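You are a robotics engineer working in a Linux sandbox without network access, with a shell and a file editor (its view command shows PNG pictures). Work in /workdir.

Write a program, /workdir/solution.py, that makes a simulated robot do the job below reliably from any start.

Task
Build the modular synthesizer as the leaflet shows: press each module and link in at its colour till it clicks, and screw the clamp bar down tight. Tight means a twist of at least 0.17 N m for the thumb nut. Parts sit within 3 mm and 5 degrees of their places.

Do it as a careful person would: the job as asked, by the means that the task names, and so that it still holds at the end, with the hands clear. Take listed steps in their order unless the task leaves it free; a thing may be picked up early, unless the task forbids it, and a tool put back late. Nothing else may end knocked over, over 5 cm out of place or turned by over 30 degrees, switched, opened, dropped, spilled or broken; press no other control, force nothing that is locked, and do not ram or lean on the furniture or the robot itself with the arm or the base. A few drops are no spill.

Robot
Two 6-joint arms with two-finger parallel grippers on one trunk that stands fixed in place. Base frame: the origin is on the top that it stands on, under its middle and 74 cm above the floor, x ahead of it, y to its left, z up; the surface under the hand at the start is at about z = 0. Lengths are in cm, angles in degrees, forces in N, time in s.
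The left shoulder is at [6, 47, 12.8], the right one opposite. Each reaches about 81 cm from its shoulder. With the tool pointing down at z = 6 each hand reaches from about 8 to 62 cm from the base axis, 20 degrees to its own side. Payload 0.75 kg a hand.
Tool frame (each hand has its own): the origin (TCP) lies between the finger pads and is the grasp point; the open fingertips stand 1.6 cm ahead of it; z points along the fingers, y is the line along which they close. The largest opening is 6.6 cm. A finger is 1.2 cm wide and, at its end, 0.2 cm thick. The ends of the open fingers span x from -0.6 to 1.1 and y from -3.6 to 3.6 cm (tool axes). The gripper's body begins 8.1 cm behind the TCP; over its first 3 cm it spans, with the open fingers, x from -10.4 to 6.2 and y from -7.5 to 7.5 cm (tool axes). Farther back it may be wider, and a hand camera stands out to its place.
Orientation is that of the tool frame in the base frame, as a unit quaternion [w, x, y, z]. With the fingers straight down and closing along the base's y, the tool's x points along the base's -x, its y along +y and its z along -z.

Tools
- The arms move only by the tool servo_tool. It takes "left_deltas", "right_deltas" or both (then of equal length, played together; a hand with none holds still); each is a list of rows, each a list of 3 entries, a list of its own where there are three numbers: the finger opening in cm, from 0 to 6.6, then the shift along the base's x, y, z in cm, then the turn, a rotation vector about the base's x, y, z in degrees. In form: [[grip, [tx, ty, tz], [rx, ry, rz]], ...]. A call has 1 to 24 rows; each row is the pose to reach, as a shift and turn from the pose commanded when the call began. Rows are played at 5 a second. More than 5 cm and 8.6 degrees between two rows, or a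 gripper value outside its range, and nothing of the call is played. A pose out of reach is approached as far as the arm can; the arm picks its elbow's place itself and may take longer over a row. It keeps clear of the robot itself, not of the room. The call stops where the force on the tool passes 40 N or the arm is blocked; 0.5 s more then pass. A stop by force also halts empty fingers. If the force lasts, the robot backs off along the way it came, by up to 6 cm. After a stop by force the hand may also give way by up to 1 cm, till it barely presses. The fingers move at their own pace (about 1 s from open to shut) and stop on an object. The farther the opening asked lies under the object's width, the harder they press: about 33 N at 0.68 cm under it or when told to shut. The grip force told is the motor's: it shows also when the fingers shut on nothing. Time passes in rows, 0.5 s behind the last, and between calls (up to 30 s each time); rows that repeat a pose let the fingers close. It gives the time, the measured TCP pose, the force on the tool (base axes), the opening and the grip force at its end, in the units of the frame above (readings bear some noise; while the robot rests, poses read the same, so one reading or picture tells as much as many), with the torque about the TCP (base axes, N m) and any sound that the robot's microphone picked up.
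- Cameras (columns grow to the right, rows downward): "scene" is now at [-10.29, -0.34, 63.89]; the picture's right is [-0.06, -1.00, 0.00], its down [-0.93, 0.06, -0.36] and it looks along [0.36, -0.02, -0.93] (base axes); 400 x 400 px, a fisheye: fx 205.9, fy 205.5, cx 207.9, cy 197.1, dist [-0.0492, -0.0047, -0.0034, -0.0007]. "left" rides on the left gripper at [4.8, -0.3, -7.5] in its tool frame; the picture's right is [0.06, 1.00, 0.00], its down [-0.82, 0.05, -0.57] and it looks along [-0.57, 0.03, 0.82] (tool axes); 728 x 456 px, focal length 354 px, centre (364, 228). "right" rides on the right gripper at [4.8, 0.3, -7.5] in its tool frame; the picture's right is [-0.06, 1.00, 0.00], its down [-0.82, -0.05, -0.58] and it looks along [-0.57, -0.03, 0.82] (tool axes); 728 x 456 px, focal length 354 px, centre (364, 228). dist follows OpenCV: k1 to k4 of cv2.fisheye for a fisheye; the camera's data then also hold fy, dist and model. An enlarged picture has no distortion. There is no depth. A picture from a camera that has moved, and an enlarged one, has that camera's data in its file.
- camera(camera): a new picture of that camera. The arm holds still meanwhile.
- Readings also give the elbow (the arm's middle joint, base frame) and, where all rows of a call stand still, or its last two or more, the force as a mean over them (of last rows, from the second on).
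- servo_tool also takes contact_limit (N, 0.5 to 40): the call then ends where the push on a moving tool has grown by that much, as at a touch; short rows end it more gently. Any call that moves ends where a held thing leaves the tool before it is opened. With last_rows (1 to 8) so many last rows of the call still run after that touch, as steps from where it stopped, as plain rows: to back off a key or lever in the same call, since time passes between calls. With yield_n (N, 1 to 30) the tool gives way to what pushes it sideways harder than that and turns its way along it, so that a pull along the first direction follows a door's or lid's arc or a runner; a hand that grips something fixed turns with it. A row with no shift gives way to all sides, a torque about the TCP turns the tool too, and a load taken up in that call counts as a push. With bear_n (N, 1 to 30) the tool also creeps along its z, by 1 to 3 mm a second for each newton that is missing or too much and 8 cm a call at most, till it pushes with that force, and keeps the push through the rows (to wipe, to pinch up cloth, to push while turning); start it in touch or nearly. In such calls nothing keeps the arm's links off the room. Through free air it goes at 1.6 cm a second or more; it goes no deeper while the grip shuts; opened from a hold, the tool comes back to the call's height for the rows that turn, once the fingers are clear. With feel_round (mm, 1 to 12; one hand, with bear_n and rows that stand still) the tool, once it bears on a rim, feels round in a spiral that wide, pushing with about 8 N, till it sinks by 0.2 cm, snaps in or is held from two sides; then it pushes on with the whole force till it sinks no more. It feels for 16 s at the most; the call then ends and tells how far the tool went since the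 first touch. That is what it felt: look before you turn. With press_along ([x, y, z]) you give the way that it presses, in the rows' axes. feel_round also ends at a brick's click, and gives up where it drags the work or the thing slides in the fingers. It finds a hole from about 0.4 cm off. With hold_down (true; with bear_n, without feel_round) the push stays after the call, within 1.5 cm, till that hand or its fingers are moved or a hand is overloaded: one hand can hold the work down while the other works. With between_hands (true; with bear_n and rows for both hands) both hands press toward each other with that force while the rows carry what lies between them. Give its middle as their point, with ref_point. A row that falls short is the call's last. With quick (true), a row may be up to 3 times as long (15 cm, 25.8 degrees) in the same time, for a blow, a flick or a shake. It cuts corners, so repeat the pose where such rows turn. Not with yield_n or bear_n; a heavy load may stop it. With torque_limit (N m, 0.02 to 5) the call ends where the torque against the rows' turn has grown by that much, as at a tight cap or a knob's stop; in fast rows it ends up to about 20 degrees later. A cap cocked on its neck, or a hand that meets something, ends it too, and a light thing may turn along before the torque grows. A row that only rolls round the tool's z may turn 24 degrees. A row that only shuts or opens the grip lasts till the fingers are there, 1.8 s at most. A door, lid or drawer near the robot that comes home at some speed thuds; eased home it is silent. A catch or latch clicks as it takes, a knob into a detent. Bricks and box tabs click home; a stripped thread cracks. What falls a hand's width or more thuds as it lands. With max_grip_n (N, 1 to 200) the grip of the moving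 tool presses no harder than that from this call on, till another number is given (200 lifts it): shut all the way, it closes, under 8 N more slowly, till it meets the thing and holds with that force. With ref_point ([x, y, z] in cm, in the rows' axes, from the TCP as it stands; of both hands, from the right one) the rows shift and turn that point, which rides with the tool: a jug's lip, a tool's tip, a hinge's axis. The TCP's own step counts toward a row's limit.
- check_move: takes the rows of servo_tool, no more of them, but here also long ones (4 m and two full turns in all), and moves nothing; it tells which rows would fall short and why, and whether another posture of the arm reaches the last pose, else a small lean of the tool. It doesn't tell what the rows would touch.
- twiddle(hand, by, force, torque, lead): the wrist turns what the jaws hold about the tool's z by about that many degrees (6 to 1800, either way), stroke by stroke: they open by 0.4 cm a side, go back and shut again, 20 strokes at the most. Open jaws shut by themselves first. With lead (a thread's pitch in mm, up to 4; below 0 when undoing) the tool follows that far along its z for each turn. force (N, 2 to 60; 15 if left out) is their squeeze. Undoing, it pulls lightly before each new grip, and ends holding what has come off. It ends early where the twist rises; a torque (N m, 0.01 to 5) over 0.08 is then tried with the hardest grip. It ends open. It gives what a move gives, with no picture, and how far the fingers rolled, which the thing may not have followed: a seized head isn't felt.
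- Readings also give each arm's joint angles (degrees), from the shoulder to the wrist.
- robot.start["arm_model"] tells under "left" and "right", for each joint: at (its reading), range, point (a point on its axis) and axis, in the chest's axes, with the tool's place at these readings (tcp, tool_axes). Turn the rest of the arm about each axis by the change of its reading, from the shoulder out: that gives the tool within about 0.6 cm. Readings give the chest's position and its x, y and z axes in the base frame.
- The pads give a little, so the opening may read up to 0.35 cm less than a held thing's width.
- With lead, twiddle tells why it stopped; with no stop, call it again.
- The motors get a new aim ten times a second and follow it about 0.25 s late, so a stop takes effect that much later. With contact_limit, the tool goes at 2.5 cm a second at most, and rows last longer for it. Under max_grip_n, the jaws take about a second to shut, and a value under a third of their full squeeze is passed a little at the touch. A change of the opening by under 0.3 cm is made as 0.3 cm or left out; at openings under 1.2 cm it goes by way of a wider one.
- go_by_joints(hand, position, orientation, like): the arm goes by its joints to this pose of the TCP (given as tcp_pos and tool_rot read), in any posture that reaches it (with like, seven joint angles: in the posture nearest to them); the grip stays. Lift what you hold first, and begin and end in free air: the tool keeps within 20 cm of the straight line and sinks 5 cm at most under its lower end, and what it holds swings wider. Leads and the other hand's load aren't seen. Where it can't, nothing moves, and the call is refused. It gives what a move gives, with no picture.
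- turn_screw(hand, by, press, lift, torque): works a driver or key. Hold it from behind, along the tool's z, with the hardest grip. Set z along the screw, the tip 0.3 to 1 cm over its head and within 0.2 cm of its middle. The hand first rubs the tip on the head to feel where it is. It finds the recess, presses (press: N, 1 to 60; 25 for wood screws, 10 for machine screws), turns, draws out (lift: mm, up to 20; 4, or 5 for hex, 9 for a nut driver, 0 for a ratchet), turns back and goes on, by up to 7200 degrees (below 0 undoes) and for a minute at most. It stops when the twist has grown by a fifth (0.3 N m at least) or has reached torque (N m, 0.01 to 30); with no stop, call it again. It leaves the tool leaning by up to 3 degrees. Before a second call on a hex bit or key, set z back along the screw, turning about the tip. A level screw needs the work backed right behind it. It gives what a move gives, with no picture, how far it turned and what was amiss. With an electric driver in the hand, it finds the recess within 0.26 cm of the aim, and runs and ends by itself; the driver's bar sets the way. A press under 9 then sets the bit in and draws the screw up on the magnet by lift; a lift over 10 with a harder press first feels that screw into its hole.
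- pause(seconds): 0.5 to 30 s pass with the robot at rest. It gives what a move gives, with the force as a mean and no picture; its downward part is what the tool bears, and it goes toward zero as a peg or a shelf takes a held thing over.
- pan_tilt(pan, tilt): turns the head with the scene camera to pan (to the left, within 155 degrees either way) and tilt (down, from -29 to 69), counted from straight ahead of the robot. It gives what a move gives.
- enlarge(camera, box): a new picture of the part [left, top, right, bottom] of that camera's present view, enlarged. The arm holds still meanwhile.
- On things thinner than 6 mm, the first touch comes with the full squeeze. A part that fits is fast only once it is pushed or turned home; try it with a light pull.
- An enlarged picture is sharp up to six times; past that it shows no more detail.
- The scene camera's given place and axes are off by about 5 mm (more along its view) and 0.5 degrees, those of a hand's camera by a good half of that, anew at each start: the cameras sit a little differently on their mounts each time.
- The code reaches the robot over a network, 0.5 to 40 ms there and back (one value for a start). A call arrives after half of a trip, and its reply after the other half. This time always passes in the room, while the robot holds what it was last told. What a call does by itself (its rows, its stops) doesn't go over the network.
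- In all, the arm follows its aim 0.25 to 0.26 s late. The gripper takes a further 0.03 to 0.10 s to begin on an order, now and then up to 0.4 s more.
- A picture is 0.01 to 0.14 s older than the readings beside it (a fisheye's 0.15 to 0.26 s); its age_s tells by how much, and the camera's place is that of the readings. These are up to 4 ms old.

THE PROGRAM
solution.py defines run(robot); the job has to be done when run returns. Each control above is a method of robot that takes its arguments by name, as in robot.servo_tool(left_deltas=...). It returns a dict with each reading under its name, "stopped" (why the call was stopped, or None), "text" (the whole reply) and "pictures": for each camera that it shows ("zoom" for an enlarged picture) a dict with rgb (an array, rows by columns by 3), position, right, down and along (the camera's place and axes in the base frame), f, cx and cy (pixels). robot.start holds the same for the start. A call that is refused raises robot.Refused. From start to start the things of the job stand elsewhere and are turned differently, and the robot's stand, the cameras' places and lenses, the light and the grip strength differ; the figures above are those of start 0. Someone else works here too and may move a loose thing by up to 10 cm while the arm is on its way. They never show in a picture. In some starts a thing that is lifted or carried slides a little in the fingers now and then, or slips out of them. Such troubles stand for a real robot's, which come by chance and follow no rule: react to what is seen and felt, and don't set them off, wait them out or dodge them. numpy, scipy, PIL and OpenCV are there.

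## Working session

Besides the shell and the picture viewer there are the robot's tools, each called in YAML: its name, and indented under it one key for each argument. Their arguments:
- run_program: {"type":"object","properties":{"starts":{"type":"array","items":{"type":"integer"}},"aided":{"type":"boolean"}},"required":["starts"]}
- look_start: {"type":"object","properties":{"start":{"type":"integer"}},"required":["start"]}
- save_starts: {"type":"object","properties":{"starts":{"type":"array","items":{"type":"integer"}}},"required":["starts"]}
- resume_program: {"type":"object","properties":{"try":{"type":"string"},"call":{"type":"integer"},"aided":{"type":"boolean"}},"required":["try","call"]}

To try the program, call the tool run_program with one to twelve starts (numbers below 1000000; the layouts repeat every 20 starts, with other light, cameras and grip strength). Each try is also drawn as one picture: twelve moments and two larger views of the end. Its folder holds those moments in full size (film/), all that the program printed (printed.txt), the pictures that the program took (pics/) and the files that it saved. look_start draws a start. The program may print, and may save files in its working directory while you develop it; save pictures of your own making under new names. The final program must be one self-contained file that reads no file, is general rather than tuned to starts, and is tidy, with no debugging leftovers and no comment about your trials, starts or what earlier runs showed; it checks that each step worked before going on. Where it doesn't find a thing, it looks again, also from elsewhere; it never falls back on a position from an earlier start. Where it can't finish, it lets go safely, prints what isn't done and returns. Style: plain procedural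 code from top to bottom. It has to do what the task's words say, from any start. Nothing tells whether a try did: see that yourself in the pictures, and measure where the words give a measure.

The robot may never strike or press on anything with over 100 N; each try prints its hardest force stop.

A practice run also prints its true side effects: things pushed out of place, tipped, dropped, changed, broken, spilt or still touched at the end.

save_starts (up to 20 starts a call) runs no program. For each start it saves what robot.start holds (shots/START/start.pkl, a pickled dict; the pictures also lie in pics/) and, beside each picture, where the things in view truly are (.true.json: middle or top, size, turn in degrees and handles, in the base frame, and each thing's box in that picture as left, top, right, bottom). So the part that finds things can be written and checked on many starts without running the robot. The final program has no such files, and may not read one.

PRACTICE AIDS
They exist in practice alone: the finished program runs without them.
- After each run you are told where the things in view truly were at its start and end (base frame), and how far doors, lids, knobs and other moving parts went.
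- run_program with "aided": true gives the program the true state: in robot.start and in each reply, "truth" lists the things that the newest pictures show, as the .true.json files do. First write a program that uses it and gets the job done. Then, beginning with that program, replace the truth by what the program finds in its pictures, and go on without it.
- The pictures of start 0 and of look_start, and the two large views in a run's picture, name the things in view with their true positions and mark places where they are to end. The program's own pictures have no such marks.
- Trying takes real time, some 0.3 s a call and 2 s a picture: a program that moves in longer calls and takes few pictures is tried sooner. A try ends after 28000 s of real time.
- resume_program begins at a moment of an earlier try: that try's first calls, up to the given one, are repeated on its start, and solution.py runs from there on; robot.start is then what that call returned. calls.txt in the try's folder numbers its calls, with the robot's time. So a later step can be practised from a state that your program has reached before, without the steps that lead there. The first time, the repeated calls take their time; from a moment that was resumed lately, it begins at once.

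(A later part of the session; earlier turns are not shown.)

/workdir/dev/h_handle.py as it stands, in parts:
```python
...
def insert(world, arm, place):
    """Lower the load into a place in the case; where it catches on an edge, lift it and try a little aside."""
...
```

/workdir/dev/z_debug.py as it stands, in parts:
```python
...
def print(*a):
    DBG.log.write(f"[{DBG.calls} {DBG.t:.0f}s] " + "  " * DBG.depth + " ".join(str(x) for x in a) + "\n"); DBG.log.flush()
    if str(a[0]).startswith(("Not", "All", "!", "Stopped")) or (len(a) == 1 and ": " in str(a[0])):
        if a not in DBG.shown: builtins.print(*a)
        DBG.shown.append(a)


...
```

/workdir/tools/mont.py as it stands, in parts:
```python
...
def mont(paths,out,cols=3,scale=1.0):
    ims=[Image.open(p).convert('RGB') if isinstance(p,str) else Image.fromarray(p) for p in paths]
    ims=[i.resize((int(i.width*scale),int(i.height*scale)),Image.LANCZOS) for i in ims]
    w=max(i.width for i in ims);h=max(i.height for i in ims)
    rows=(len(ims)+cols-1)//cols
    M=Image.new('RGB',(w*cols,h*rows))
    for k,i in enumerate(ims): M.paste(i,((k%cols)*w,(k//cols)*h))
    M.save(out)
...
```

run_program:
  starts: [112,113,114,115,116,117,118,119,120,121,122,123]

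```text
start 112: the program ran to its end; ended at 2444 s after 1858 calls; force stops 0; side effects: none; picture: runs/029_start112/film.png
truly, at the start (base frame, cm): synthesizer case middle [33.5, -5.6, 4.5], turned 91.0 degrees; clamp bar middle [20.8, -27.6, 2.4], turned -90.0 degrees; orange oscillator module middle [39.9, -35.9, 2.9], turned -122.0 degrees; purple filter module middle [34.3, 9.9, 4.1], turned -92.0 degrees; white amplifier module middle [36.2, 16.9, 2.9], turned 88.0 degrees; pink output module middle [34.3, -24.1, 4.1], turned -93.0 degrees; red shorting link middle [19.0, 12.3, 1.7], turned 107.0 degrees; yellow shorting link middle [11.7, 7.5, 0.6], turned -88.0 degrees; blue shorting link middle [24.0, 23.5, 1.7], turned 35.0 degrees; synthesizer kit board middle [30.8, -7.1, 1.0], turned -90.0 degrees; synthesizer leaflet middle [53.9, -7.1, 13.3], turned -90.0 degrees; yellow kids t-shirt middle [31.2, 37.7, 2.7], its own corners (two of the hem, then the upper outer ends) [[24.3, 39.2, 0.1], [37.8, 48.7, 0.7], [38.8, 35.0, 0.2], [31.0, 36.4, 0.1]], the middle of its top edge [37.4, 34.9, 0.6], 20% lying open
truly, at the end (base frame, cm): synthesizer case middle [33.2, -5.8, 4.5], turned 92.0 degrees; clamp bar middle [27.6, -6.1, 6.1], turned -88.0 degrees; orange oscillator module middle [33.4, -11.4, 4.9], turned 92.0 degrees; purple filter module middle [33.3, -7.7, 4.9], turned 92.0 degrees; white amplifier module middle [33.1, -4.0, 4.9], turned 92.0 degrees; pink output module middle [33.0, -0.3, 4.9], turned 92.0 degrees; thumb nut middle [27.2, 3.0, 7.3], turned 156.0 degrees; thumb nut middle [27.9, -15.0, 7.3], turned 108.0 degrees; red shorting link middle [36.4, -9.3, 6.4], turned 92.0 degrees; yellow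 shorting link middle [37.9, -5.6, 6.9], turned 93.0 degrees; blue shorting link middle [37.8, -2.0, 6.9], turned 92.0 degrees; yellow kids t-shirt middle [31.2, 37.7, 2.7], its own corners (two of the hem, then the upper outer ends) [[24.3, 39.2, 0.1], [37.8, 48.7, 0.7], [38.8, 35.0, 0.2], [31.0, 36.4, 0.1]], the middle of its top edge [37.4, 34.9, 0.6], 20% lying open
left thumb nut: tight at 0.27 N m
right thumb nut: tight at 0.25 N m
red link: it stands beside its seat
red link: no hand can take it as it lies
red link: no hand can take it as it lies
red link: it can't be found
red link: no hand can take it as it lies
red link: no hand can take it as it lies
red link: it can't be found
red link: it can't be found
red link: it can't be found
red link: no hand can take it as it lies
Not done: red link

start 113: the program ran to its end; ended at 1476 s after 1245 calls; force stops 0; side effects: none; picture: runs/029_start113/film.png
truly, at the start (base frame, cm): synthesizer case middle [32.7, 5.3, 4.5], turned 94.0 degrees; clamp bar middle [20.8, -17.6, 2.4], turned -90.0 degrees; orange oscillator module middle [33.1, -24.7, 2.9], turned -120.0 degrees; purple filter module middle [34.3, 19.9, 4.1], turned -92.0 degrees; white amplifier module middle [34.3, 28.4, 4.1], turned -88.0 degrees; pink output module middle [34.3, -14.1, 4.1], turned -93.0 degrees; thumb nut middle [14.6, -0.2, 0.8], turned -55.0 degrees; thumb nut middle [13.2, -5.7, 0.8], turned -149.0 degrees; red shorting link middle [16.0, 21.6, 0.6], turned 11.0 degrees; yellow shorting link middle [22.3, 16.9, 2.4], turned -90.0 degrees; blue shorting link middle [24.4, 29.1, 1.7], turned 100.0 degrees; synthesizer kit board middle [30.8, 2.9, 1.0], turned -90.0 degrees; synthesizer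 leaflet middle [54.8, 0.4, 13.3], turned -90.0 degrees; yellow kids t-shirt middle [31.2, 47.7, 2.7], its own corners (two of the hem, then the upper outer ends) [[24.3, 49.2, 0.1], [37.8, 58.7, 0.7], [38.8, 45.0, 0.2], [31.0, 46.4, 0.1]], the middle of its top edge [37.4, 44.9, 0.6], 20% lying open
truly, at the end (base frame, cm): synthesizer case middle [32.4, 5.0, 4.5], turned 93.0 degrees; clamp bar middle [26.6, 4.6, 6.1], turned -87.0 degrees; orange oscillator module middle [32.7, -0.5, 4.9], turned 93.0 degrees; purple filter module middle [32.5, 3.2, 4.9], turned 93.0 degrees; white amplifier module middle [32.3, 6.9, 4.9], turned 93.0 degrees; pink output module middle [32.1, 10.6, 4.9], turned 93.0 degrees; thumb nut middle [26.2, 13.7, 7.3], turned -36.0 degrees; thumb nut middle [27.2, -4.3, 7.3], turned 68.0 degrees; red shorting link middle [37.3, 1.6, 6.9], turned 92.0 degrees; yellow shorting link middle [37.1, 5.3, 6.9], turned -86.0 degrees; blue shorting link middle [36.9, 9.0, 6.9], turned 94.0 degrees; yellow kids t-shirt middle [31.2, 47.7, 2.7], its own corners (two of the hem, then the upper outer ends) [[24.3, 49.2, 0.1], [37.8, 58.7, 0.7], [38.8, 45.0, 0.2], [31.0, 46.4, 0.1]], the middle of its top edge [37.4, 44.9, 0.6], 20% lying open
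left thumb nut: tight at 0.25 N m
right thumb nut: tight at 0.29 N m
All parts are fitted.

start 114: the program ran to its end; ended at 1390 s after 1141 calls; force stops 0; side effects: none; picture: runs/029_start114/film.png
truly, at the start (base frame, cm): synthesizer case middle [33.3, 2.9, 4.5], turned -90.0 degrees; clamp bar middle [20.8, -17.6, 2.4], turned -90.0 degrees; orange oscillator module middle [35.5, -30.3, 2.6], turned -90.0 degrees; purple filter module middle [34.3, 19.9, 4.1], turned -92.0 degrees; white amplifier module middle [34.3, 28.4, 4.1], turned -88.0 degrees; pink output module middle [30.6, -17.7, 2.9], turned 15.0 degrees; blue shorting link middle [20.6, 32.6, 1.7], turned -59.0 degrees; synthesizer kit board middle [30.8, 2.9, 1.0], turned -90.0 degrees; yellow kids t-shirt middle [31.2, 47.7, 2.7], its own corners (two of the hem, then the upper outer ends) [[24.3, 49.2, 0.1], [37.8, 58.7, 0.7], [38.8, 45.0, 0.2], [31.0, 46.4, 0.1]], the middle of its top edge [37.4, 44.9, 0.6], 20% lying open; synthesizer leaflet middle [53.9, 2.9, 13.3], turned -90.0 degrees
truly, at the end (base frame, cm): synthesizer case middle [33.2, 2.9, 4.5], turned -90.0 degrees; clamp bar middle [38.8, 3.0, 6.1], turned -90.0 degrees; orange oscillator module middle [33.2, 8.5, 4.9], turned -90.0 degrees; purple filter module middle [33.2, 4.8, 4.9], turned -90.0 degrees; white amplifier module middle [33.2, 1.1, 4.9], turned -90.0 degrees; pink output module middle [33.2, -2.6, 4.9], turned -90.0 degrees; thumb nut middle [38.9, -6.1, 7.3], turned 154.0 degrees; thumb nut middle [38.9, 11.9, 7.3], turned -153.0 degrees; red shorting link middle [28.5, 6.6, 6.9], turned 88.0 degrees; yellow shorting link middle [28.5, 2.9, 6.9], turned -91.0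 degrees; blue shorting link middle [28.5, -0.8, 6.9], turned 88.0 degrees; yellow kids t-shirt middle [31.2, 47.7, 2.7], its own corners (two of the hem, then the upper outer ends) [[24.3, 49.2, 0.1], [37.8, 58.7, 0.7], [38.8, 45.0, 0.2], [31.0, 46.4, 0.1]], the middle of its top edge [37.4, 44.9, 0.6], 20% lying open
left thumb nut: the left thumb nut isn't where it was
left thumb nut: tight at 0.33 N m
right thumb nut: tight at 0.29 N m
All parts are fitted.

start 115: the program ran to its end; ended at 1419 s after 1199 calls; force stops 0; side effects: none; picture: runs/029_start115/film.png
truly, at the start (base frame, cm): synthesizer case middle [33.3, 2.9, 4.5], turned -90.0 degrees; clamp bar middle [20.8, -17.6, 2.4], turned -90.0 degrees; orange oscillator module middle [26.1, -27.4, 2.9], turned -174.0 degrees; purple filter module middle [34.3, 19.9, 4.1], turned -92.0 degrees; white amplifier module middle [34.3, 28.4, 4.1], turned -88.0 degrees; pink output module middle [34.3, -14.1, 4.1], turned -93.0 degrees; red shorting link middle [11.2, 20.7, 0.6], turned 140.0 degrees; blue shorting link middle [15.8, 34.7, 0.6], turned 122.0 degrees; synthesizer kit board middle [30.8, 2.9, 1.0], turned -90.0 degrees; synthesizer leaflet middle [54.3, 0.6, 13.3], turned -89.0 degrees; yellow kids t-shirt middle [31.2, 47.7, 2.7], its own corners (two of the hem, then the upper outer ends) [[24.3, 49.2, 0.1], [37.8, 58.7, 0.7], [38.8, 45.0, 0.2], [31.0, 46.4, 0.1]], the middle of its top edge [37.4, 44.9, 0.6], 20% lying open
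truly, at the end (base frame, cm): synthesizer case middle [33.0, 3.2, 4.5], turned -89.0 degrees; clamp bar middle [38.7, 3.4, 6.1], turned 91.0 degrees; orange oscillator module middle [32.9, 8.7, 4.9], turned -89.0 degrees; purple filter module middle [33.0, 5.0, 4.9], turned -89.0 degrees; white amplifier module middle [33.1, 1.3, 4.9], turned -89.0 degrees; pink output module middle [33.2, -2.4, 4.9], turned -89.0 degrees; thumb nut middle [38.9, -5.7, 7.3], turned -46.0 degrees; thumb nut middle [38.5, 12.3, 7.3], turned 38.0 degrees; red shorting link middle [28.2, 6.8, 6.9], turned 89.0 degrees; yellow shorting link middle [28.3, 3.1, 6.9], turned -88.0 degrees; blue shorting link middle [28.4, -0.6, 6.9], turned 92.0 degrees; yellow kids t-shirt middle [31.2, 47.7, 2.7], its own corners (two of the hem, then the upper outer ends) [[24.3, 49.2, 0.1], [37.8, 58.7, 0.7], [38.8, 45.0, 0.2], [31.0, 46.4, 0.1]], the middle of its top edge [37.4, 44.9, 0.6], 20% lying open
left thumb nut: tight at 0.36 N m
right thumb nut: tight at 0.25 N m
All parts are fitted.

start 116: the program ran to its end; ended at 1456 s after 1163 calls; force stops 0; side effects: none; picture: runs/029_start116/film.png
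truly, at the start (base frame, cm): synthesizer case middle [33.3, -7.1, 4.5], turned -90.0 degrees; clamp bar middle [20.8, -27.6, 2.4], turned -90.0 degrees; orange oscillator module middle [38.6, -37.2, 2.9], turned 8.0 degrees; purple filter module middle [34.3, 9.9, 4.1], turned -92.0 degrees; white amplifier module middle [34.3, 18.4, 4.1], turned -88.0 degrees; pink output module middle [27.3, -28.3, 2.9], turned 11.0 degrees; red shorting link middle [19.3, 12.2, 1.7], turned 85.0 degrees; blue shorting link middle [12.3, 21.2, 0.6], turned -33.0 degrees; synthesizer kit board middle [30.8, -7.1, 1.0], turned -90.0 degrees; synthesizer leaflet middle [54.6, -6.5, 13.3], turned -91.0 degrees; yellow kids t-shirt middle [31.2, 37.7, 2.7], its own corners (two of the hem, then the upper outer ends) [[24.3, 39.2, 0.1], [37.8, 48.7, 0.7], [38.8, 35.0, 0.2], [31.0, 36.4, 0.1]], the middle of its top edge [37.4, 34.9, 0.6], 20% lying open
truly, at the end (base frame, cm): synthesizer case middle [33.3, -7.2, 4.5], turned -90.0 degrees; clamp bar middle [38.9, -7.1, 6.1], turned -90.0 degrees; orange oscillator module middle [33.3, -1.6, 4.9], turned -91.0 degrees; purple filter module middle [33.3, -5.3, 4.9], turned -90.0 degrees; white amplifier module middle [33.3, -9.0, 4.9], turned -90.0 degrees; pink output module middle [33.2, -12.7, 4.9], turned -90.0 degrees; thumb nut middle [39.0, 1.8, 7.3], turned -10.0 degrees; thumb nut middle [38.9, -16.2, 7.3], turned 130.0 degrees; red shorting link middle [28.6, -3.4, 6.9], turned 88.0 degrees; yellow shorting link middle [28.6, -7.1, 6.9], turned 90.0 degrees; blue shorting link middle [28.5, -10.8, 6.9], turned 90.0 degrees; yellow kids t-shirt middle [31.2, 37.7, 2.7], its own corners (two of the hem, then the upper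 outer ends) [[24.3, 39.2, 0.1], [37.8, 48.7, 0.7], [38.8, 35.0, 0.2], [31.0, 36.4, 0.1]], the middle of its top edge [37.4, 34.9, 0.6], 20% lying open
left thumb nut: tight at 0.25 N m
right thumb nut: tight at 0.31 N m
All parts are fitted.

start 117: the program ran to its end; ended at 1074 s after 798 calls; force stops 0; side effects: none; picture: runs/029_start117/film.png
truly, at the start (base frame, cm): synthesizer case middle [33.3, -7.1, 4.5], turned -90.0 degrees; clamp bar middle [20.8, -27.6, 2.4], turned -90.0 degrees; orange oscillator module middle [36.6, -37.6, 2.9], turned 21.0 degrees; purple filter module middle [34.3, 9.9, 4.1], turned -92.0 degrees; white amplifier module middle [34.3, 18.4, 4.1], turned -88.0 degrees; pink output module middle [35.6, -21.8, 2.9], turned 97.0 degrees; red shorting link middle [14.7, 9.5, 0.6], turned -74.0 degrees; blue shorting link middle [20.6, 22.1, 1.7], turned 157.0 degrees; synthesizer kit board middle [30.8, -7.1, 1.0], turned -90.0 degrees; synthesizer leaflet middle [53.9, -7.1, 13.3], turned -90.0 degrees; yellow kids t-shirt middle [31.2, 37.7, 2.7], its own corners (two of the hem, then the upper outer ends) [[24.3, 39.2, 0.1], [37.8, 48.7, 0.7], [38.8, 35.0, 0.2], [31.0, 36.4, 0.1]], the middle of its top edge [37.4, 34.9, 0.6], 20% lying open
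truly, at the end (base frame, cm): synthesizer case middle [33.3, -7.1, 4.5], turned -90.0 degrees; clamp bar middle [39.0, -7.0, 6.2], turned 91.0 degrees; orange oscillator module middle [33.3, -1.5, 5.0], turned -90.0 degrees; purple filter module middle [33.3, -5.3, 5.0], turned -90.0 degrees; white amplifier module middle [33.3, -9.0, 5.0], turned -90.0 degrees; pink output module middle [33.3, -12.6, 4.9], turned -90.0 degrees; red shorting link middle [14.7, 9.5, 0.6], turned -74.0 degrees; blue shorting link middle [20.6, 22.2, 1.7], turned 157.0 degrees; yellow kids t-shirt middle [31.2, 37.7, 2.7], its own corners (two of the hem, then the upper outer ends) [[24.3, 39.2, 0.1], [37.8, 48.7, 0.7], [38.8, 35.0, 0.2], [31.0, 36.4, 0.1]], the middle of its top edge [37.4, 34.9, 0.6], 20% lying open
left thumb nut: the fingers missed it
left thumb nut: it can't be found
left thumb nut: no hand can take it as it lies
left thumb nut: no hand can take it as it lies
left thumb nut: no hand can take it as it lies
left thumb nut: no hand can take it as it lies
left thumb nut: no hand can take it as it lies
left thumb nut: no hand can take it as it lies
left thumb nut: no hand can take it as it lies
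left thumb nut: no hand can take it as it lies
Not done: left thumb nut, right thumb nut, blue link, yellow link, red link

start 118: the program ran to its end; ended at 1301 s after 1084 calls; force stops 0; side effects: none; picture: runs/029_start118/film.png
truly, at the start (base frame, cm): synthesizer case middle [33.3, 2.9, 4.5], turned -90.0 degrees; clamp bar middle [20.8, -17.6, 2.4], turned -90.0 degrees; orange oscillator module middle [40.3, -23.1, 2.9], turned 81.0 degrees; purple filter module middle [34.3, 19.9, 4.1], turned -92.0 degrees; white amplifier module middle [34.3, 28.4, 4.1], turned -88.0 degrees; pink output module middle [34.3, -14.1, 4.1], turned -93.0 degrees; blue shorting link middle [8.3, 24.5, 0.6], turned 129.0 degrees; yellow kids t-shirt middle [31.2, 47.7, 2.7], its own corners (two of the hem, then the upper outer ends) [[24.3, 49.2, 0.1], [37.8, 58.7, 0.7], [38.8, 45.0, 0.2], [31.0, 46.4, 0.1]], the middle of its top edge [37.4, 44.9, 0.6], 20% lying open; synthesizer kit board middle [30.8, 2.9, 1.0], turned -90.0 degrees; synthesizer leaflet middle [53.9, 2.9, 13.3], turned -90.0 degrees; stickers stock case middle [73.5, -25.0, 4.0], turned 0.0 degrees
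truly, at the end (base frame, cm): synthesizer case middle [33.3, 2.9, 4.5], turned -90.0 degrees; clamp bar middle [39.0, 3.0, 6.1], turned 90.0 degrees; orange oscillator module middle [33.3, 8.5, 4.9], turned -90.0 degrees; purple filter module middle [33.3, 4.8, 4.9], turned -90.0 degrees; white amplifier module middle [33.3, 1.1, 4.9], turned -90.0 degrees; pink output module middle [33.3, -2.6, 4.9], turned -90.0 degrees; thumb nut middle [39.0, -6.1, 7.3], turned 180.0 degrees; thumb nut middle [39.0, 11.9, 7.3], turned -85.0 degrees; red shorting link middle [28.6, 6.6, 6.9], turned 87.0 degrees; yellow shorting link middle [28.6, 2.9, 6.9], turned 89.0 degrees; blue shorting link middle [28.6, -0.8, 6.9], turned 89.0 degrees; yellow kids t-shirt middle [31.2, 47.7, 2.7], its own corners (two of the hem, then the upper outer ends) [[24.3, 49.2, 0.1], [37.8, 58.7, 0.7], [38.8, 45.0, 0.2], [31.0, 46.4, 0.1]], the middle of its top edge [37.4, 44.9, 0.6], 20% lying open
pink module: the pink module isn't where it was
left thumb nut: tight at 0.30 N m
right thumb nut: tight at 0.29 N m
All parts are fitted.

start 119: the program ran to its end; ended at 1744 s after 1458 calls; force stops 0; side effects: none; picture: runs/029_start119/film.png
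truly, at the start (base frame, cm): synthesizer case middle [31.3, 6.4, 4.5], turned 2.0 degrees; clamp bar middle [20.8, -17.6, 2.4], turned -90.0 degrees; orange oscillator module middle [36.0, -29.7, 3.0], turned -78.0 degrees; purple filter module middle [32.3, 20.2, 2.9], turned -109.0 degrees; white amplifier module middle [34.3, 28.4, 4.1], turned -88.0 degrees; pink output module middle [34.3, -14.1, 4.1], turned -93.0 degrees; thumb nut middle [13.0, -3.6, 0.8], turned 152.0 degrees; thumb nut middle [15.6, -15.5, 0.8], turned 135.0 degrees; red shorting link middle [10.7, 18.3, 0.6], turned 93.0 degrees; synthesizer kit board middle [30.8, 2.9, 1.0], turned -90.0 degrees; synthesizer leaflet middle [54.2, 1.8, 13.3], turned -91.0 degrees; yellow kids t-shirt middle [31.2, 47.7, 2.7], its own corners (two of the hem, then the upper outer ends) [[24.3, 49.2, 0.1], [37.8, 58.7, 0.7], [38.8, 45.0, 0.2], [31.0, 46.4, 0.1]], the middle of its top edge [37.4, 44.9, 0.6], 20% lying open
truly, at the end (base frame, cm): synthesizer case middle [31.2, 6.6, 4.5], turned 2.0 degrees; clamp bar middle [30.9, 12.3, 6.1], turned 2.0 degrees; orange oscillator module middle [25.7, 6.4, 4.9], turned 2.0 degrees; purple filter module middle [29.4, 6.5, 4.9], turned 2.0 degrees; white amplifier module middle [33.1, 6.6, 4.9], turned 2.0 degrees; pink output module middle [36.8, 6.8, 4.9], turned 2.0 degrees; thumb nut middle [40.0, 12.6, 7.3], turned 95.0 degrees; thumb nut middle [22.0, 12.0, 7.3], turned -148.0 degrees; red shorting link middle [27.7, 1.7, 6.9], turned 1.0 degrees; yellow shorting link middle [31.4, 1.9, 6.9], turned 2.0 degrees; blue shorting link middle [35.1, 2.0, 6.9], turned -177.0 degrees; yellow kids t-shirt middle [31.2, 47.7, 2.7], its own corners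 (two of the hem, then the upper outer ends) [[24.3, 49.2, 0.1], [37.8, 58.7, 0.7], [38.8, 45.0, 0.2], [31.0, 46.4, 0.1]], the middle of its top edge [37.4, 44.9, 0.6], 20% lying open
left thumb nut: tight at 0.25 N m
right thumb nut: tight at 0.27 N m
All parts are fitted.

start 120: the program ran to its end; ended at 1760 s after 1460 calls; force stops 0; side effects: none; picture: runs/029_start120/film.png
truly, at the start (base frame, cm): synthesizer case middle [33.3, 2.9, 4.5], turned -90.0 degrees; clamp bar middle [20.8, -17.6, 2.4], turned -90.0 degrees; orange oscillator module middle [36.3, -26.0, 2.9], turned -144.0 degrees; purple filter module middle [35.4, 20.5, 2.9], turned 75.0 degrees; white amplifier module middle [38.8, 30.6, 2.9], turned 56.0 degrees; pink output module middle [31.6, -12.4, 2.9], turned 98.0 degrees; thumb nut middle [17.3, 15.2, 1.0], turned -20.0 degrees; thumb nut middle [14.4, 8.0, 0.8], turned -151.0 degrees; red shorting link middle [9.7, 20.0, 0.6], turned 174.0 degrees; yellow shorting link middle [22.3, 16.9, 2.4], turned -90.0 degrees; blue shorting link middle [10.6, 25.8, 0.6], turned 124.0 degrees; yellow kids t-shirt middle [31.2, 47.7, 2.7], its own corners (two of the hem, then the upper outer ends) [[24.3, 49.2, 0.1], [37.8, 58.7, 0.7], [38.8, 45.0, 0.2], [31.0, 46.4, 0.1]], the middle of its top edge [37.4, 44.9, 0.6], 20% lying open; synthesizer kit board middle [30.8, 2.9, 1.0], turned -90.0 degrees; synthesizer leaflet middle [54.5, -0.9, 13.3], turned -90.0 degrees; stickers stock case middle [73.5, -25.0, 4.0], turned 0.0 degrees
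truly, at the end (base frame, cm): synthesizer case middle [33.1, 3.0, 4.5], turned -90.0 degrees; clamp bar middle [38.7, 2.9, 6.1], turned -89.0 degrees; orange oscillator module middle [33.0, 8.6, 4.9], turned -90.0 degrees; purple filter module middle [33.1, 4.9, 4.9], turned -90.0 degrees; white amplifier module middle [33.1, 1.2, 4.9], turned -90.0 degrees; pink output module middle [33.1, -2.5, 4.9], turned -90.0 degrees; thumb nut middle [38.7, 12.0, 7.3], turned 95.0 degrees; thumb nut middle [38.8, -6.0, 7.3], turned -79.0 degrees; red shorting link middle [28.3, 6.7, 6.9], turned 88.0 degrees; yellow shorting link middle [28.4, 3.0, 6.9], turned -89.0 degrees; blue shorting link middle [28.4, -0.7, 6.9], turned 89.0 degrees; yellow kids t-shirt middle [31.2, 47.7, 2.7], its own corners (two of the hem, then the upper outer ends) [[24.3, 49.2, 0.1], [37.8, 58.7, 0.7], [38.8, 45.0, 0.2], [31.0, 46.4, 0.1]], the middle of its top edge [37.4, 44.9, 0.6], 20% lying open
pink module: the pink module isn't where it was
left thumb nut: tight at 0.28 N m
right thumb nut: tight at 0.26 N m
All parts are fitted.

start 121: the program ran to its end; ended at 1426 s after 1191 calls; force stops 0; side effects: none; picture: runs/029_start121/film.png
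truly, at the start (base frame, cm): synthesizer case middle [33.3, 2.9, 4.5], turned -90.0 degrees; clamp bar middle [20.8, -17.6, 2.4], turned -90.0 degrees; orange oscillator module middle [39.2, -27.7, 2.9], turned -168.0 degrees; purple filter module middle [34.3, 19.9, 4.1], turned -92.0 degrees; white amplifier module middle [35.1, 32.2, 2.9], turned -96.0 degrees; pink output module middle [34.3, -14.1, 4.1], turned -93.0 degrees; thumb nut middle [14.3, -6.9, 0.8], turned -117.0 degrees; thumb nut middle [13.1, 5.6, 0.8], turned -75.0 degrees; red shorting link middle [16.8, 22.6, 0.9], turned -45.0 degrees; yellow shorting link middle [18.5, 17.0, 1.7], turned 144.0 degrees; blue shorting link middle [30.7, 25.5, 1.7], turned 107.0 degrees; synthesizer kit board middle [30.8, 2.9, 1.0], turned -90.0 degrees; synthesizer leaflet middle [53.9, 2.9, 13.3], turned -90.0 degrees; yellow kids t-shirt middle [31.2, 47.7, 2.7], its own corners (two of the hem, then the upper outer ends) [[24.3, 49.2, 0.1], [37.8, 58.7, 0.7], [38.8, 45.0, 0.2], [31.0, 46.4, 0.1]], the middle of its top edge [37.4, 44.9, 0.6], 20% lying open
truly, at the end (base frame, cm): synthesizer case middle [33.1, 3.0, 4.5], turned -90.0 degrees; clamp bar middle [38.8, 3.1, 6.1], turned 90.0 degrees; orange oscillator module middle [33.0, 8.6, 4.9], turned -89.0 degrees; purple filter module middle [33.0, 4.9, 4.9], turned -89.0 degrees; white amplifier module middle [33.1, 1.2, 4.9], turned -89.0 degrees; pink output module middle [33.1, -2.5, 4.9], turned -89.0 degrees; thumb nut middle [38.7, 12.1, 7.3], turned -20.0 degrees; thumb nut middle [38.8, -5.9, 7.3], turned 132.0 degrees; red shorting link middle [28.3, 6.7, 6.9], turned 90.0 degrees; yellow shorting link middle [28.4, 2.9, 6.9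], turned 91.0 degrees; blue shorting link middle [28.4, -0.7, 6.9], turned 90.0 degrees; yellow kids t-shirt middle [31.2, 47.7, 2.7], its own corners (two of the hem, then the upper outer ends) [[24.3, 49.2, 0.1], [37.8, 58.7, 0.7], [38.8, 45.0, 0.2], [31.0, 46.4, 0.1]], the middle of its top edge [37.4, 44.9, 0.6], 20% lying open
left thumb nut: tight at 0.35 N m
right thumb nut: tight at 0.28 N m
All parts are fitted.

start 122: the program ran to its end; ended at 1408 s after 1202 calls; force stops 0; side effects: none; picture: runs/029_start122/film.png
truly, at the start (base frame, cm): synthesizer case middle [33.3, 2.9, 4.5], turned -90.0 degrees; clamp bar middle [20.8, -17.6, 2.4], turned -90.0 degrees; orange oscillator module middle [32.8, -30.5, 2.8], turned -64.0 degrees; purple filter module middle [34.3, 19.9, 4.1], turned -92.0 degrees; white amplifier module middle [34.3, 28.4, 4.1], turned -88.0 degrees; pink output module middle [34.3, -14.1, 4.1], turned -93.0 degrees; thumb nut middle [13.4, 9.1, 0.8], turned -69.0 degrees; red shorting link middle [7.6, 21.3, 0.6], turned -63.0 degrees; yellow shorting link middle [12.9, 15.5, 0.6], turned -111.0 degrees; blue shorting link middle [19.1, 26.8, 1.7], turned -161.0 degrees; yellow kids t-shirt middle [31.2, 47.7, 2.7], its own corners (two of the hem, then the upper outer ends) [[24.3, 49.2, 0.1], [37.8, 58.7, 0.7], [38.8, 45.0, 0.2], [31.0, 46.4, 0.1]], the middle of its top edge [37.4, 44.9, 0.6], 20% lying open; stickers stock case middle [73.5, -25.0, 4.0], turned 0.0 degrees; synthesizer leaflet middle [53.9, 2.9, 13.3], turned -90.0 degrees; synthesizer kit board middle [30.8, 2.9, 1.0], turned -90.0 degrees
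truly, at the end (base frame, cm): synthesizer case middle [33.0, 3.0, 4.5], turned -90.0 degrees; clamp bar middle [38.6, 2.9, 6.1], turned 90.0 degrees; orange oscillator module middle [33.0, 8.5, 4.9], turned -90.0 degrees; purple filter module middle [33.0, 4.8, 4.9], turned -90.0 degrees; white amplifier module middle [33.0, 1.1, 4.9], turned -90.0 degrees; pink output module middle [33.0, -2.6, 4.9], turned -90.0 degrees; thumb nut middle [38.7, -6.0, 7.3], turned 145.0 degrees; thumb nut middle [38.6, 12.0, 7.3], turned -72.0 degrees; red shorting link middle [28.3, 6.6, 6.9], turned 90.0 degrees; yellow shorting link middle [28.3, 2.9, 6.9], turned 88.0 degrees; blue shorting link middle [28.3, -0.8, 6.9], turned 88.0 degrees; yellow kids t-shirt middle [31.2, 47.7, 2.7], its own corners (two of the hem, then the upper outer ends) [[24.3, 49.2, 0.1], [37.8, 58.7, 0.7], [38.8, 45.0, 0.2], [31.0, 46.4, 0.1]], the middle of its top edge [37.4, 44.9, 0.6], 20% lying open
white module: it has slipped out of the fingers
left thumb nut: tight at 0.29 N m
right thumb nut: tight at 0.28 N m
All parts are fitted.

start 123: the program ran to its end; ended at 1610 s after 1295 calls; force stops 0; side effects: none; picture: runs/029_start123/film.png
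truly, at the start (base frame, cm): synthesizer case middle [33.3, -7.1, 4.5], turned -90.0 degrees; clamp bar middle [20.8, -27.6, 2.4], turned -90.0 degrees; orange oscillator module middle [30.4, -38.3, 2.9], turned 54.0 degrees; purple filter module middle [34.3, 9.9, 4.1], turned -92.0 degrees; white amplifier module middle [36.2, 16.1, 2.9], turned 98.0 degrees; pink output module middle [35.5, -27.9, 2.9], turned 78.0 degrees; blue shorting link middle [14.5, 27.6, 0.6], turned -56.0 degrees; synthesizer kit board middle [30.8, -7.1, 1.0], turned -90.0 degrees; synthesizer leaflet middle [54.2, -8.5, 13.3], turned -89.0 degrees; yellow kids t-shirt middle [31.2, 37.7, 2.7], its own corners (two of the hem, then the upper outer ends) [[24.3, 39.2, 0.1], [37.8, 48.7, 0.7], [38.8, 35.0, 0.2], [31.0, 36.4, 0.1]], the middle of its top edge [37.4, 34.9, 0.6], 20% lying open
truly, at the end (base frame, cm): synthesizer case middle [33.0, -7.0, 4.5], turned -89.0 degrees; clamp bar middle [38.8, -6.7, 6.1], turned 91.0 degrees; orange oscillator module middle [32.9, -1.4, 4.9], turned -89.0 degrees; purple filter module middle [33.0, -5.1, 4.9], turned -89.0 degrees; white amplifier module middle [33.1, -8.8, 4.9], turned -89.0 degrees; pink output module middle [33.1, -12.5, 4.9], turned -89.0 degrees; thumb nut middle [38.9, -15.8, 7.3], turned -146.0 degrees; thumb nut middle [38.5, 2.2, 7.3], turned 3.0 degrees; red shorting link middle [28.2, -3.3, 6.9], turned 90.0 degrees; yellow shorting link middle [28.3, -7.1, 6.9], turned -89.0 degrees; blue shorting link middle [28.4, -10.7, 6.9], turned 91.0 degrees; yellow kids t-shirt middle [31.2, 37.7, 2.7], its own corners (two of the hem, then the upper outer ends) [[24.3, 39.2, 0.1], [37.8, 48.7, 0.7], [38.8, 35.0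, 0.2], [31.0, 36.4, 0.1]], the middle of its top edge [37.4, 34.9, 0.6], 20% lying open
orange module: it has slipped in the fingers
left thumb nut: tight at 0.29 N m
right thumb nut: tight at 0.29 N m
All parts are fitted.
```

```bash
cd /workdir && ls runs/029_start117 runs/029_start117/film | head -40; ls runs/029_start117/pics | wc -l; cat runs/029_start117/calls.txt | cut -c1-160 | sed -n '330,420p'
```

```text
runs/029_start117:
calls.txt
film
film.png
pics
printed.txt
solution.py

runs/029_start117/film:
00_0s.png
01_45s.png
02_82s.png
03_135s.png
04_187s.png
05_259s.png
06_359s.png
07_491s.png
08_640s.png
09_791s.png
10_926s.png
11_1074s.png
428
330 398.3 s camera
331 400.0 s servo_tool
332 400.9 s servo_tool
333 402.4 s servo_tool
334 404.0 s servo_tool
335 404.0 s camera
336 407.8 s servo_tool
337 410.8 s servo_tool
338 413.7 s servo_tool
339 413.7 s camera
340 415.1 s servo_tool
341 416.0 s servo_tool
342 416.9 s servo_tool
343 417.9 s servo_tool
344 418.8 s servo_tool
345 419.7 s servo_tool
346 419.7 s camera
347 421.1 s servo_tool
348 421.1 s camera
349 422.4 s servo_tool
350 423.3 s servo_tool
351 423.3 s camera
352 424.6 s servo_tool
353 424.7 s camera
354 425.0 s enlarge
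355 426.1 s servo_tool
356 427.0 s servo_tool
357 427.9 s servo_tool
358 428.8 s servo_tool
359 429.8 s servo_tool
360 430.7 s servo_tool
361 431.6 s servo_tool
362 431.6 s camera
363 431.9 s enlarge
364 433.0 s servo_tool
365 434.0 s servo_tool
366 434.9 s servo_tool
367 435.8 s servo_tool
368 436.7 s servo_tool
369 437.6 s servo_tool
370 438.6 s servo_tool
371 439.5 s servo_tool
372 439.5 s camera
373 440.7 s servo_tool
374 441.6 s servo_tool
375 441.6 s camera
376 441.9 s enlarge
377 443.1 s servo_tool
378 444.0 s servo_tool
379 444.9 s servo_tool
380 445.8 s servo_tool
381 446.7 s servo_tool
382 447.6 s servo_tool
383 448.6 s servo_tool
384 449.5 s servo_tool
385 450.4 s servo_tool
386 451.3 s servo_tool
387 452.2 s servo_tool
388 453.5 s servo_tool
389 454.9 s servo_tool
390 456.4 s servo_tool
391 459.1 s servo_tool
392 459.1 s camera
393 460.3 s servo_tool
394 461.2 s servo_tool
395 462.1 s servo_tool
396 463.0 s servo_tool
397 463.9 s servo_tool
398 464.9 s servo_tool
399 464.9 s camera
400 466.0 s servo_tool
401 466.0 s camera
402 466.3 s camera
403 467.4 s servo_tool
404 468.3 s servo_tool
405 469.2 s servo_tool
406 470.2 s servo_tool
407 471.1 s servo_tool
408 472.0 s servo_tool
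409 472.9 s servo_tool
410 473.8 s servo_tool
411 474.7 s servo_tool
412 475.7 s servo_tool
413 476.6 s servo_tool
414 477.5 s servo_tool
415 478.4 s servo_tool
416 479.3 s servo_tool
417 480.2 s servo_tool
418 481.2 s servo_tool
419 482.1 s servo_tool
420 483.0 s servo_tool
```

View /workdir/runs/029_start117/film.png

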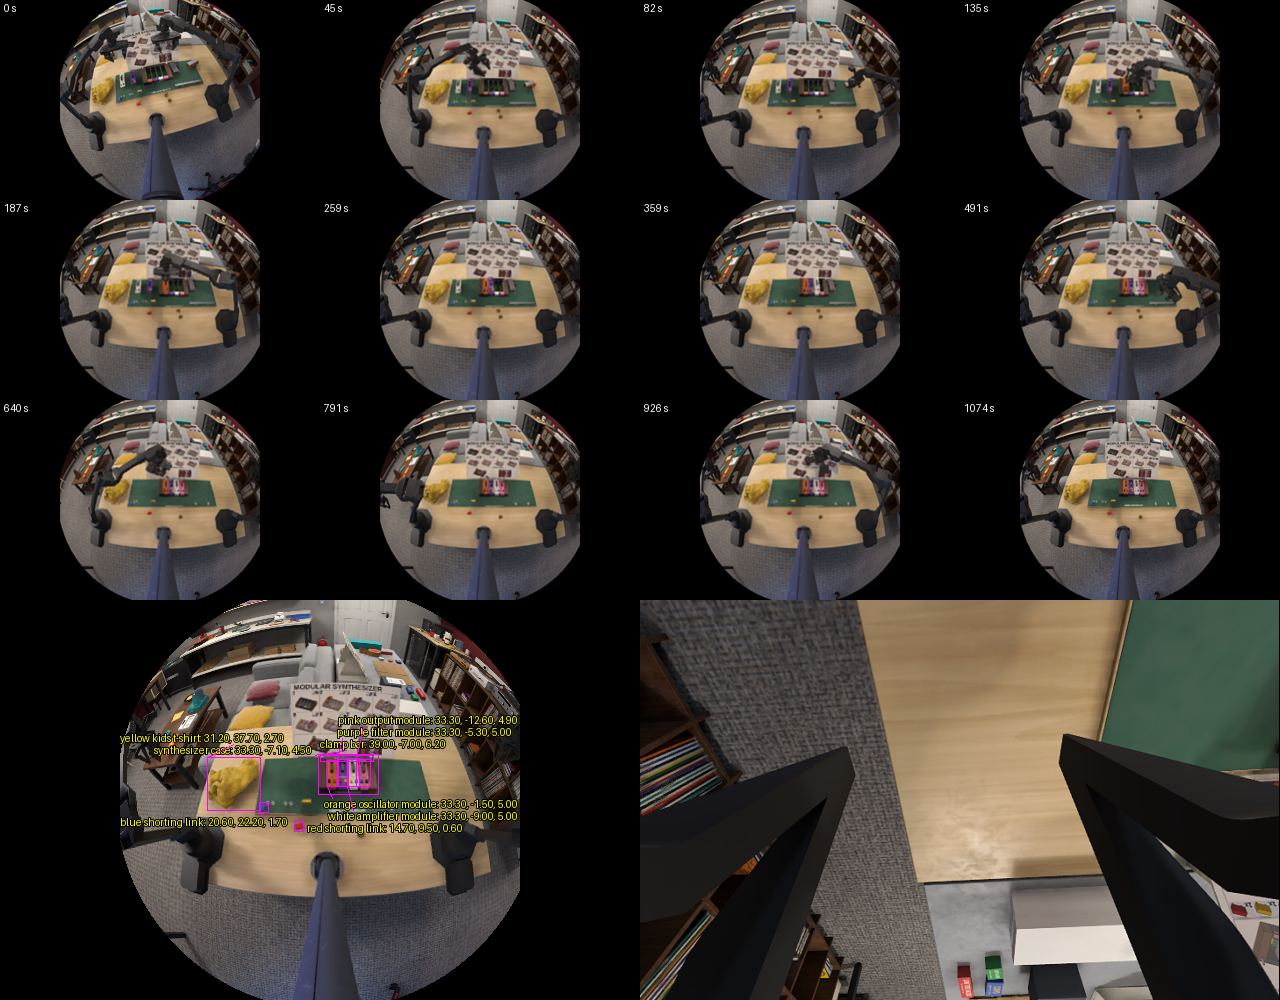

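```bash
cd /workdir && ls runs/029_start117/pics | grep -v json | tr '\n' ' ' | cut -c1-4000; echo; cat tools/mont.py; awk '$1>=420 && $1<=600 && ($4=="camera"||$4=="enlarge"){printf "%s:%s:%s ",$1,$2,$4}' runs/029_start117/calls.txt
```

```text
000_left.png 000_right.png 000_scene.png 005_scene.png 014_zoom.png 015_zoom.png 016_zoom.png 017_zoom.png 018_zoom.png 019_zoom.png 023_left.png 027_left.png 032_left.png 040_right.png 042_right.png 045_right.png 047_right.png 053_right.png 055_right.png 059_right.png 065_right.png 083_right.png 087_right.png 089_right.png 095_right.png 101_right.png 106_right.png 109_right.png 110_zoom.png 121_right.png 124_right.png 125_zoom.png 136_right.png 144_right.png 145_zoom.png 165_right.png 169_right.png 170_right.png 188_right.png 196_left.png 199_left.png 201_left.png 208_left.png 211_left.png 218_left.png 221_left.png 223_left.png 225_left.png 226_zoom.png 252_right.png 260_right.png 261_right.png 279_right.png 287_left.png 293_left.png 300_left.png 303_left.png 309_left.png 311_left.png 312_zoom.png 336_right.png 339_right.png 340_right.png 358_right.png 361_right.png 365_right.png 369_right.png 374_right.png 378_right.png 386_right.png 388_right.png 391_right.png 393_right.png 394_zoom.png 402_right.png 403_zoom.png 412_right.png 415_right.png 416_zoom.png 433_right.png 440_right.png 443_right.png 444_right.png 464_right.png 467_right.png 473_right.png 477_right.png 482_right.png 486_right.png 492_right.png 494_right.png 495_zoom.png 506_right.png 509_right.png 510_zoom.png 520_right.png 521_zoom.png 538_right.png 542_right.png 552_left.png 557_left.png 561_left.png 564_left.png 569_left.png 573_left.png 581_left.png 583_left.png 585_left.png 586_zoom.png 616_left.png 619_left.png 622_left.png 628_zoom.png 629_zoom.png 630_zoom.png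 631_zoom.png 632_zoom.png 633_zoom.png 639_left.png 643_zoom.png 644_zoom.png 645_zoom.png 646_zoom.png 647_zoom.png 648_zoom.png 651_zoom.png 652_zoom.png 653_zoom.png 654_zoom.png 655_zoom.png 656_zoom.png 663_right.png 665_right.png 667_right.png 673_left.png 675_left.png 677_left.png 679_left.png 682_left.png 686_left.png 689_zoom.png 690_zoom.png 691_zoom.png 692_zoom.png 693_zoom.png 694_zoom.png 697_left.png 701_left.png 704_zoom.png 705_zoom.png 706_zoom.png 707_zoom.png 708_zoom.png 709_zoom.png 712_zoom.png 713_zoom.png 714_zoom.png 715_zoom.png 716_zoom.png 717_zoom.png 722_left.png 724_left.png 728_right.png 732_right.png 739_right.png 745_zoom.png 746_zoom.png 747_zoom.png 748_zoom.png 749_zoom.png 750_zoom.png 755_right.png 761_zoom.png 762_zoom.png 763_zoom.png 764_zoom.png 765_zoom.png 766_zoom.png 771_right.png 777_zoom.png 778_zoom.png 779_zoom.png 780_zoom.png 781_zoom.png 782_zoom.png 788_right.png 793_zoom.png 794_zoom.png 795_zoom.png 796_zoom.png 797_zoom.png 798_zoom.png 803_right.png 809_zoom.png 810_zoom.png 811_zoom.png 812_zoom.png 813_zoom.png 814_zoom.png 819_right.png 824_zoom.png 825_zoom.png 826_zoom.png 827_zoom.png 828_zoom.png 829_zoom.png 834_right.png 841_zoom.png 842_zoom.png 843_zoom.png 844_zoom.png 845_zoom.png 846_zoom.png 851_right.png 

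import sys
from PIL import Image
def mont(paths,out,cols=3,scale=1.0):
    ims=[Image.open(p).convert('RGB') if isinstance(p,str) else Image.fromarray(p) for p in paths]
    ims=[i.resize((int(i.width*scale),int(i.height*scale)),Image.LANCZOS) for i in ims]
    w=max(i.width for i in ims);h=max(i.height for i in ims)
    rows=(len(ims)+cols-1)//cols
    M=Image.new('RGB',(w*cols,h*rows))
    for k,i in enumerate(ims): M.paste(i,((k%cols)*w,(k//cols)*h))
    M.save(out)
if __name__=='__main__':
    mont(sys.argv[4:],sys.argv[1],int(sys.argv[2]),float(sys.argv[3]))
422:484.9:camera 425:489.6:camera 430:499.1:camera 434:502.0:camera 439:507.0:camera 443:516.5:camera 448:520.6:camera 450:521.9:camera 451:522.2:enlarge 462:531.6:camera 465:533.7:camera 466:534.0:enlarge 476:542.5:camera 477:542.9:enlarge 493:557.4:camera 497:564.0:camera 506:584.0:camera 511:587.8:camera 515:590.7:camera 518:592.6:camera 523:597.4:camera 527:606.0:camera 534:611.9:camera 536:613.3:camera 538:614.4:camera 539:614.6:enlarge 568:649.8:camera 571:652.0:camera 574:654.3:camera 580:666.4:enlarge 581:666.4:enlarge 582:666.5:enlarge 583:666.5:enlarge 584:666.5:enlarge 585:666.5:enlarge 590:679.5:camera 594:687.6:enlarge 595:687.6:enlarge 596:687.6:enlarge 597:687.6:enlarge 598:687.7:enlarge 599:687.7:enlarge 
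```

```bash
cd /workdir && P=runs/029_start117/pics; python3 tools/mont.py view/a.png 4 0.55 $P/552_left.png $P/557_left.png $P/561_left.png $P/569_left.png $P/573_left.png $P/581_left.png $P/585_left.png $P/616_left.png $P/619_left.png $P/622_left.png $P/639_left.png $P/663_right.png $P/686_left.png $P/701_left.png $P/739_right.png $P/755_right.png; sed -n '536,580p' runs/029_start117/calls.txt | awk '{printf "%s:%s:%s ",$1,$2,$4}'
```

```text
536:613.3:camera 537:614.4:servo_tool 538:614.4:camera 539:614.6:enlarge 540:615.8:servo_tool 541:616.7:servo_tool 542:617.6:servo_tool 543:618.5:servo_tool 544:619.4:servo_tool 545:620.3:servo_tool 546:621.3:servo_tool 547:622.2:servo_tool 548:623.1:servo_tool 549:624.0:servo_tool 550:625.0:servo_tool 551:626.2:servo_tool 552:627.4:servo_tool 553:628.7:servo_tool 554:629.8:servo_tool 555:630.9:servo_tool 556:632.0:servo_tool 557:633.1:servo_tool 558:634.2:servo_tool 559:635.4:servo_tool 560:636.5:servo_tool 561:637.4:servo_tool 562:638.7:servo_tool 563:640.0:servo_tool 564:641.4:servo_tool 565:644.7:servo_tool 566:647.6:servo_tool 567:649.7:servo_tool 568:649.8:camera 569:651.1:servo_tool 570:652.0:servo_tool 571:652.0:camera 572:653.4:servo_tool 573:654.3:servo_tool 574:654.3:camera 575:656.1:servo_tool 576:657.4:servo_tool 577:660.5:servo_tool 578:663.5:servo_tool 579:666.4:servo_tool 580:666.4:enlarge 
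```

View /workdir/view/a.png

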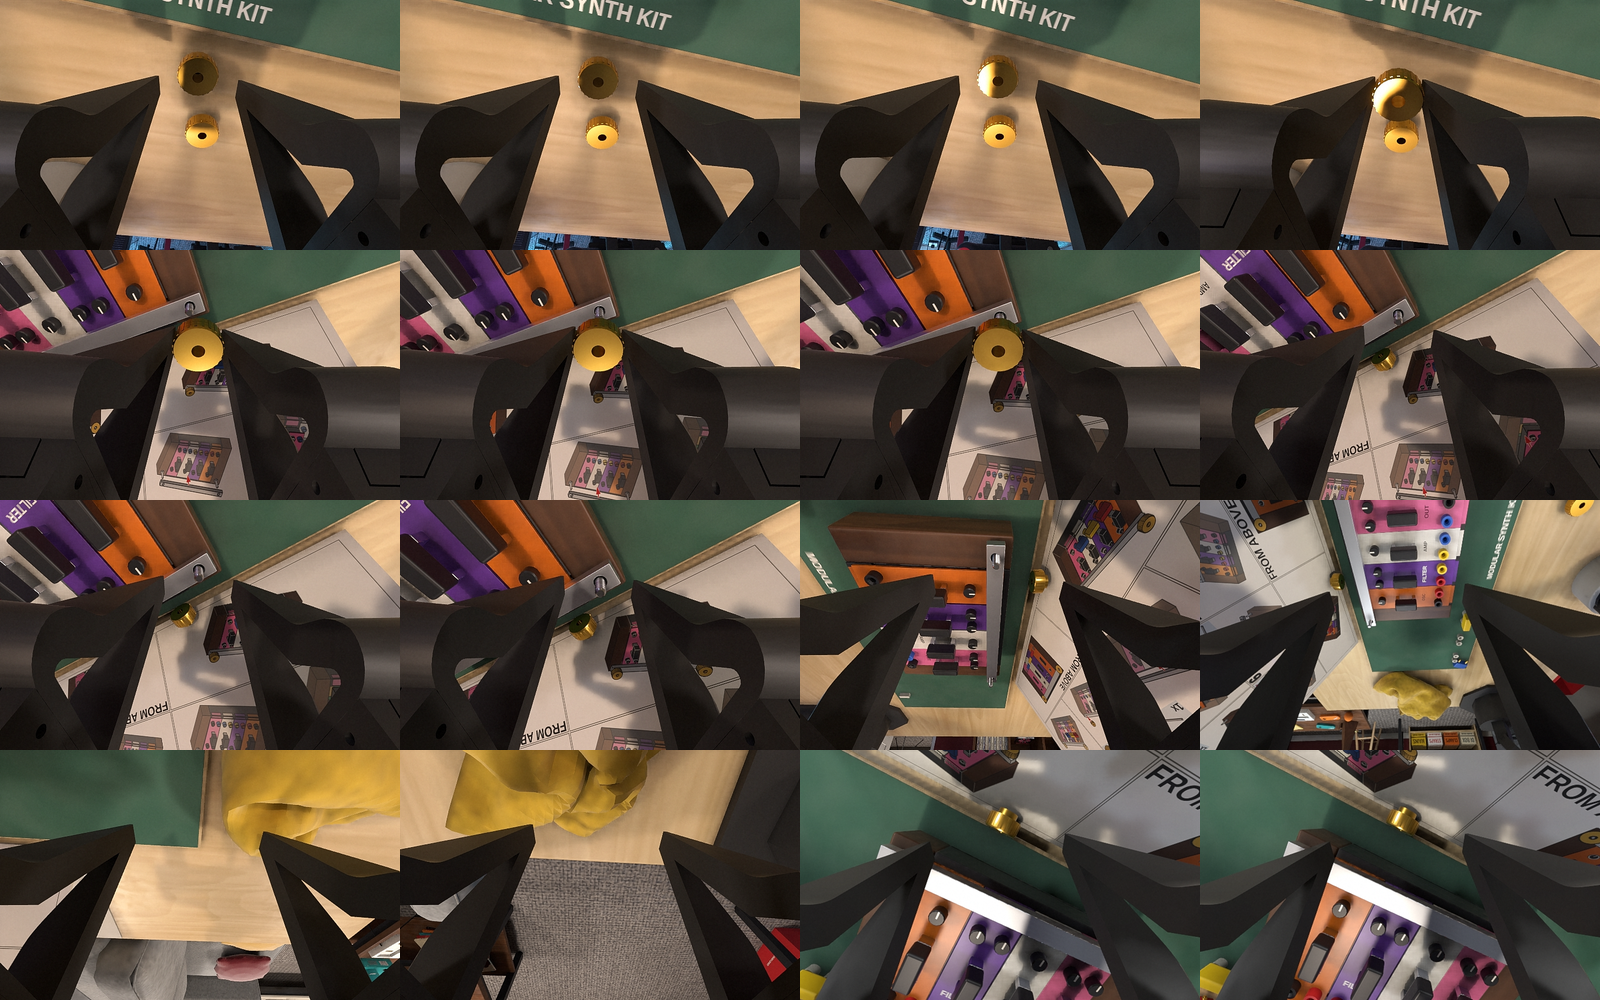

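```bash
cd /workdir && P=runs/029_start117/pics; python3 - <<'E'
from PIL import Image
import sys; sys.path.insert(0,'tools')
from mont import mont
import numpy as np
P='runs/029_start117/pics/'
ims=[]
for n,box in (('569_left',(260,70,460,270)),('573_left',(260,70,460,270)),('581_left',(260,70,460,270)),('585_left',(260,70,460,270)),('616_left',(260,70,460,270)),('622_left',(260,70,460,270))):
    ims.append(np.array(Image.open(P+n+'.png').convert('RGB').crop(box).resize((500,500),Image.LANCZOS)))
z=Image.open(P+'586_zoom.png').convert('RGB'); print(z.size)
ims.append(np.array(z.resize((500,500),Image.LANCZOS)))
z=Image.open(P+'739_right.png').convert('RGB').crop((270,30,470,230))
ims.append(np.array(z.resize((500,500),Image.LANCZOS)))
mont(ims,'view/a.png',4,0.8)
E
cat $P/585_left.json | head -40; cat $P/583_left.json | tr -d ' \n'; echo;  cat $P/616_left.json | tr -d ' \n'
```

```text
(400, 400)
{"position": [34.94, 3.68, 18.65], "right": [0.242, 0.9703, 0.0029], "down": [0.8012, -0.2015, 0.5635], "along": [0.5473, -0.1341, -0.8261], "f": 353.8, "cx": 364.0, "cy": 228.0, "age_s": 0.043}{"position":[35.1,3.73,18.85],"right":[0.2424,0.9702,0.0023],"down":[0.8007,-0.2015,0.5642],"along":[0.5478,-0.135,-0.8257],"f":353.8,"cx":364.0,"cy":228.0,"age_s":0.016}
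{"position":[35.26,4.68,20.48],"right":[0.4118,0.9112,-0.0102],"down":[0.7689,-0.3415,0.5405],"along":[0.489,-0.2304,-0.8413],"f":353.8,"cx":364.0,"cy":228.0,"age_s":0.023}
```

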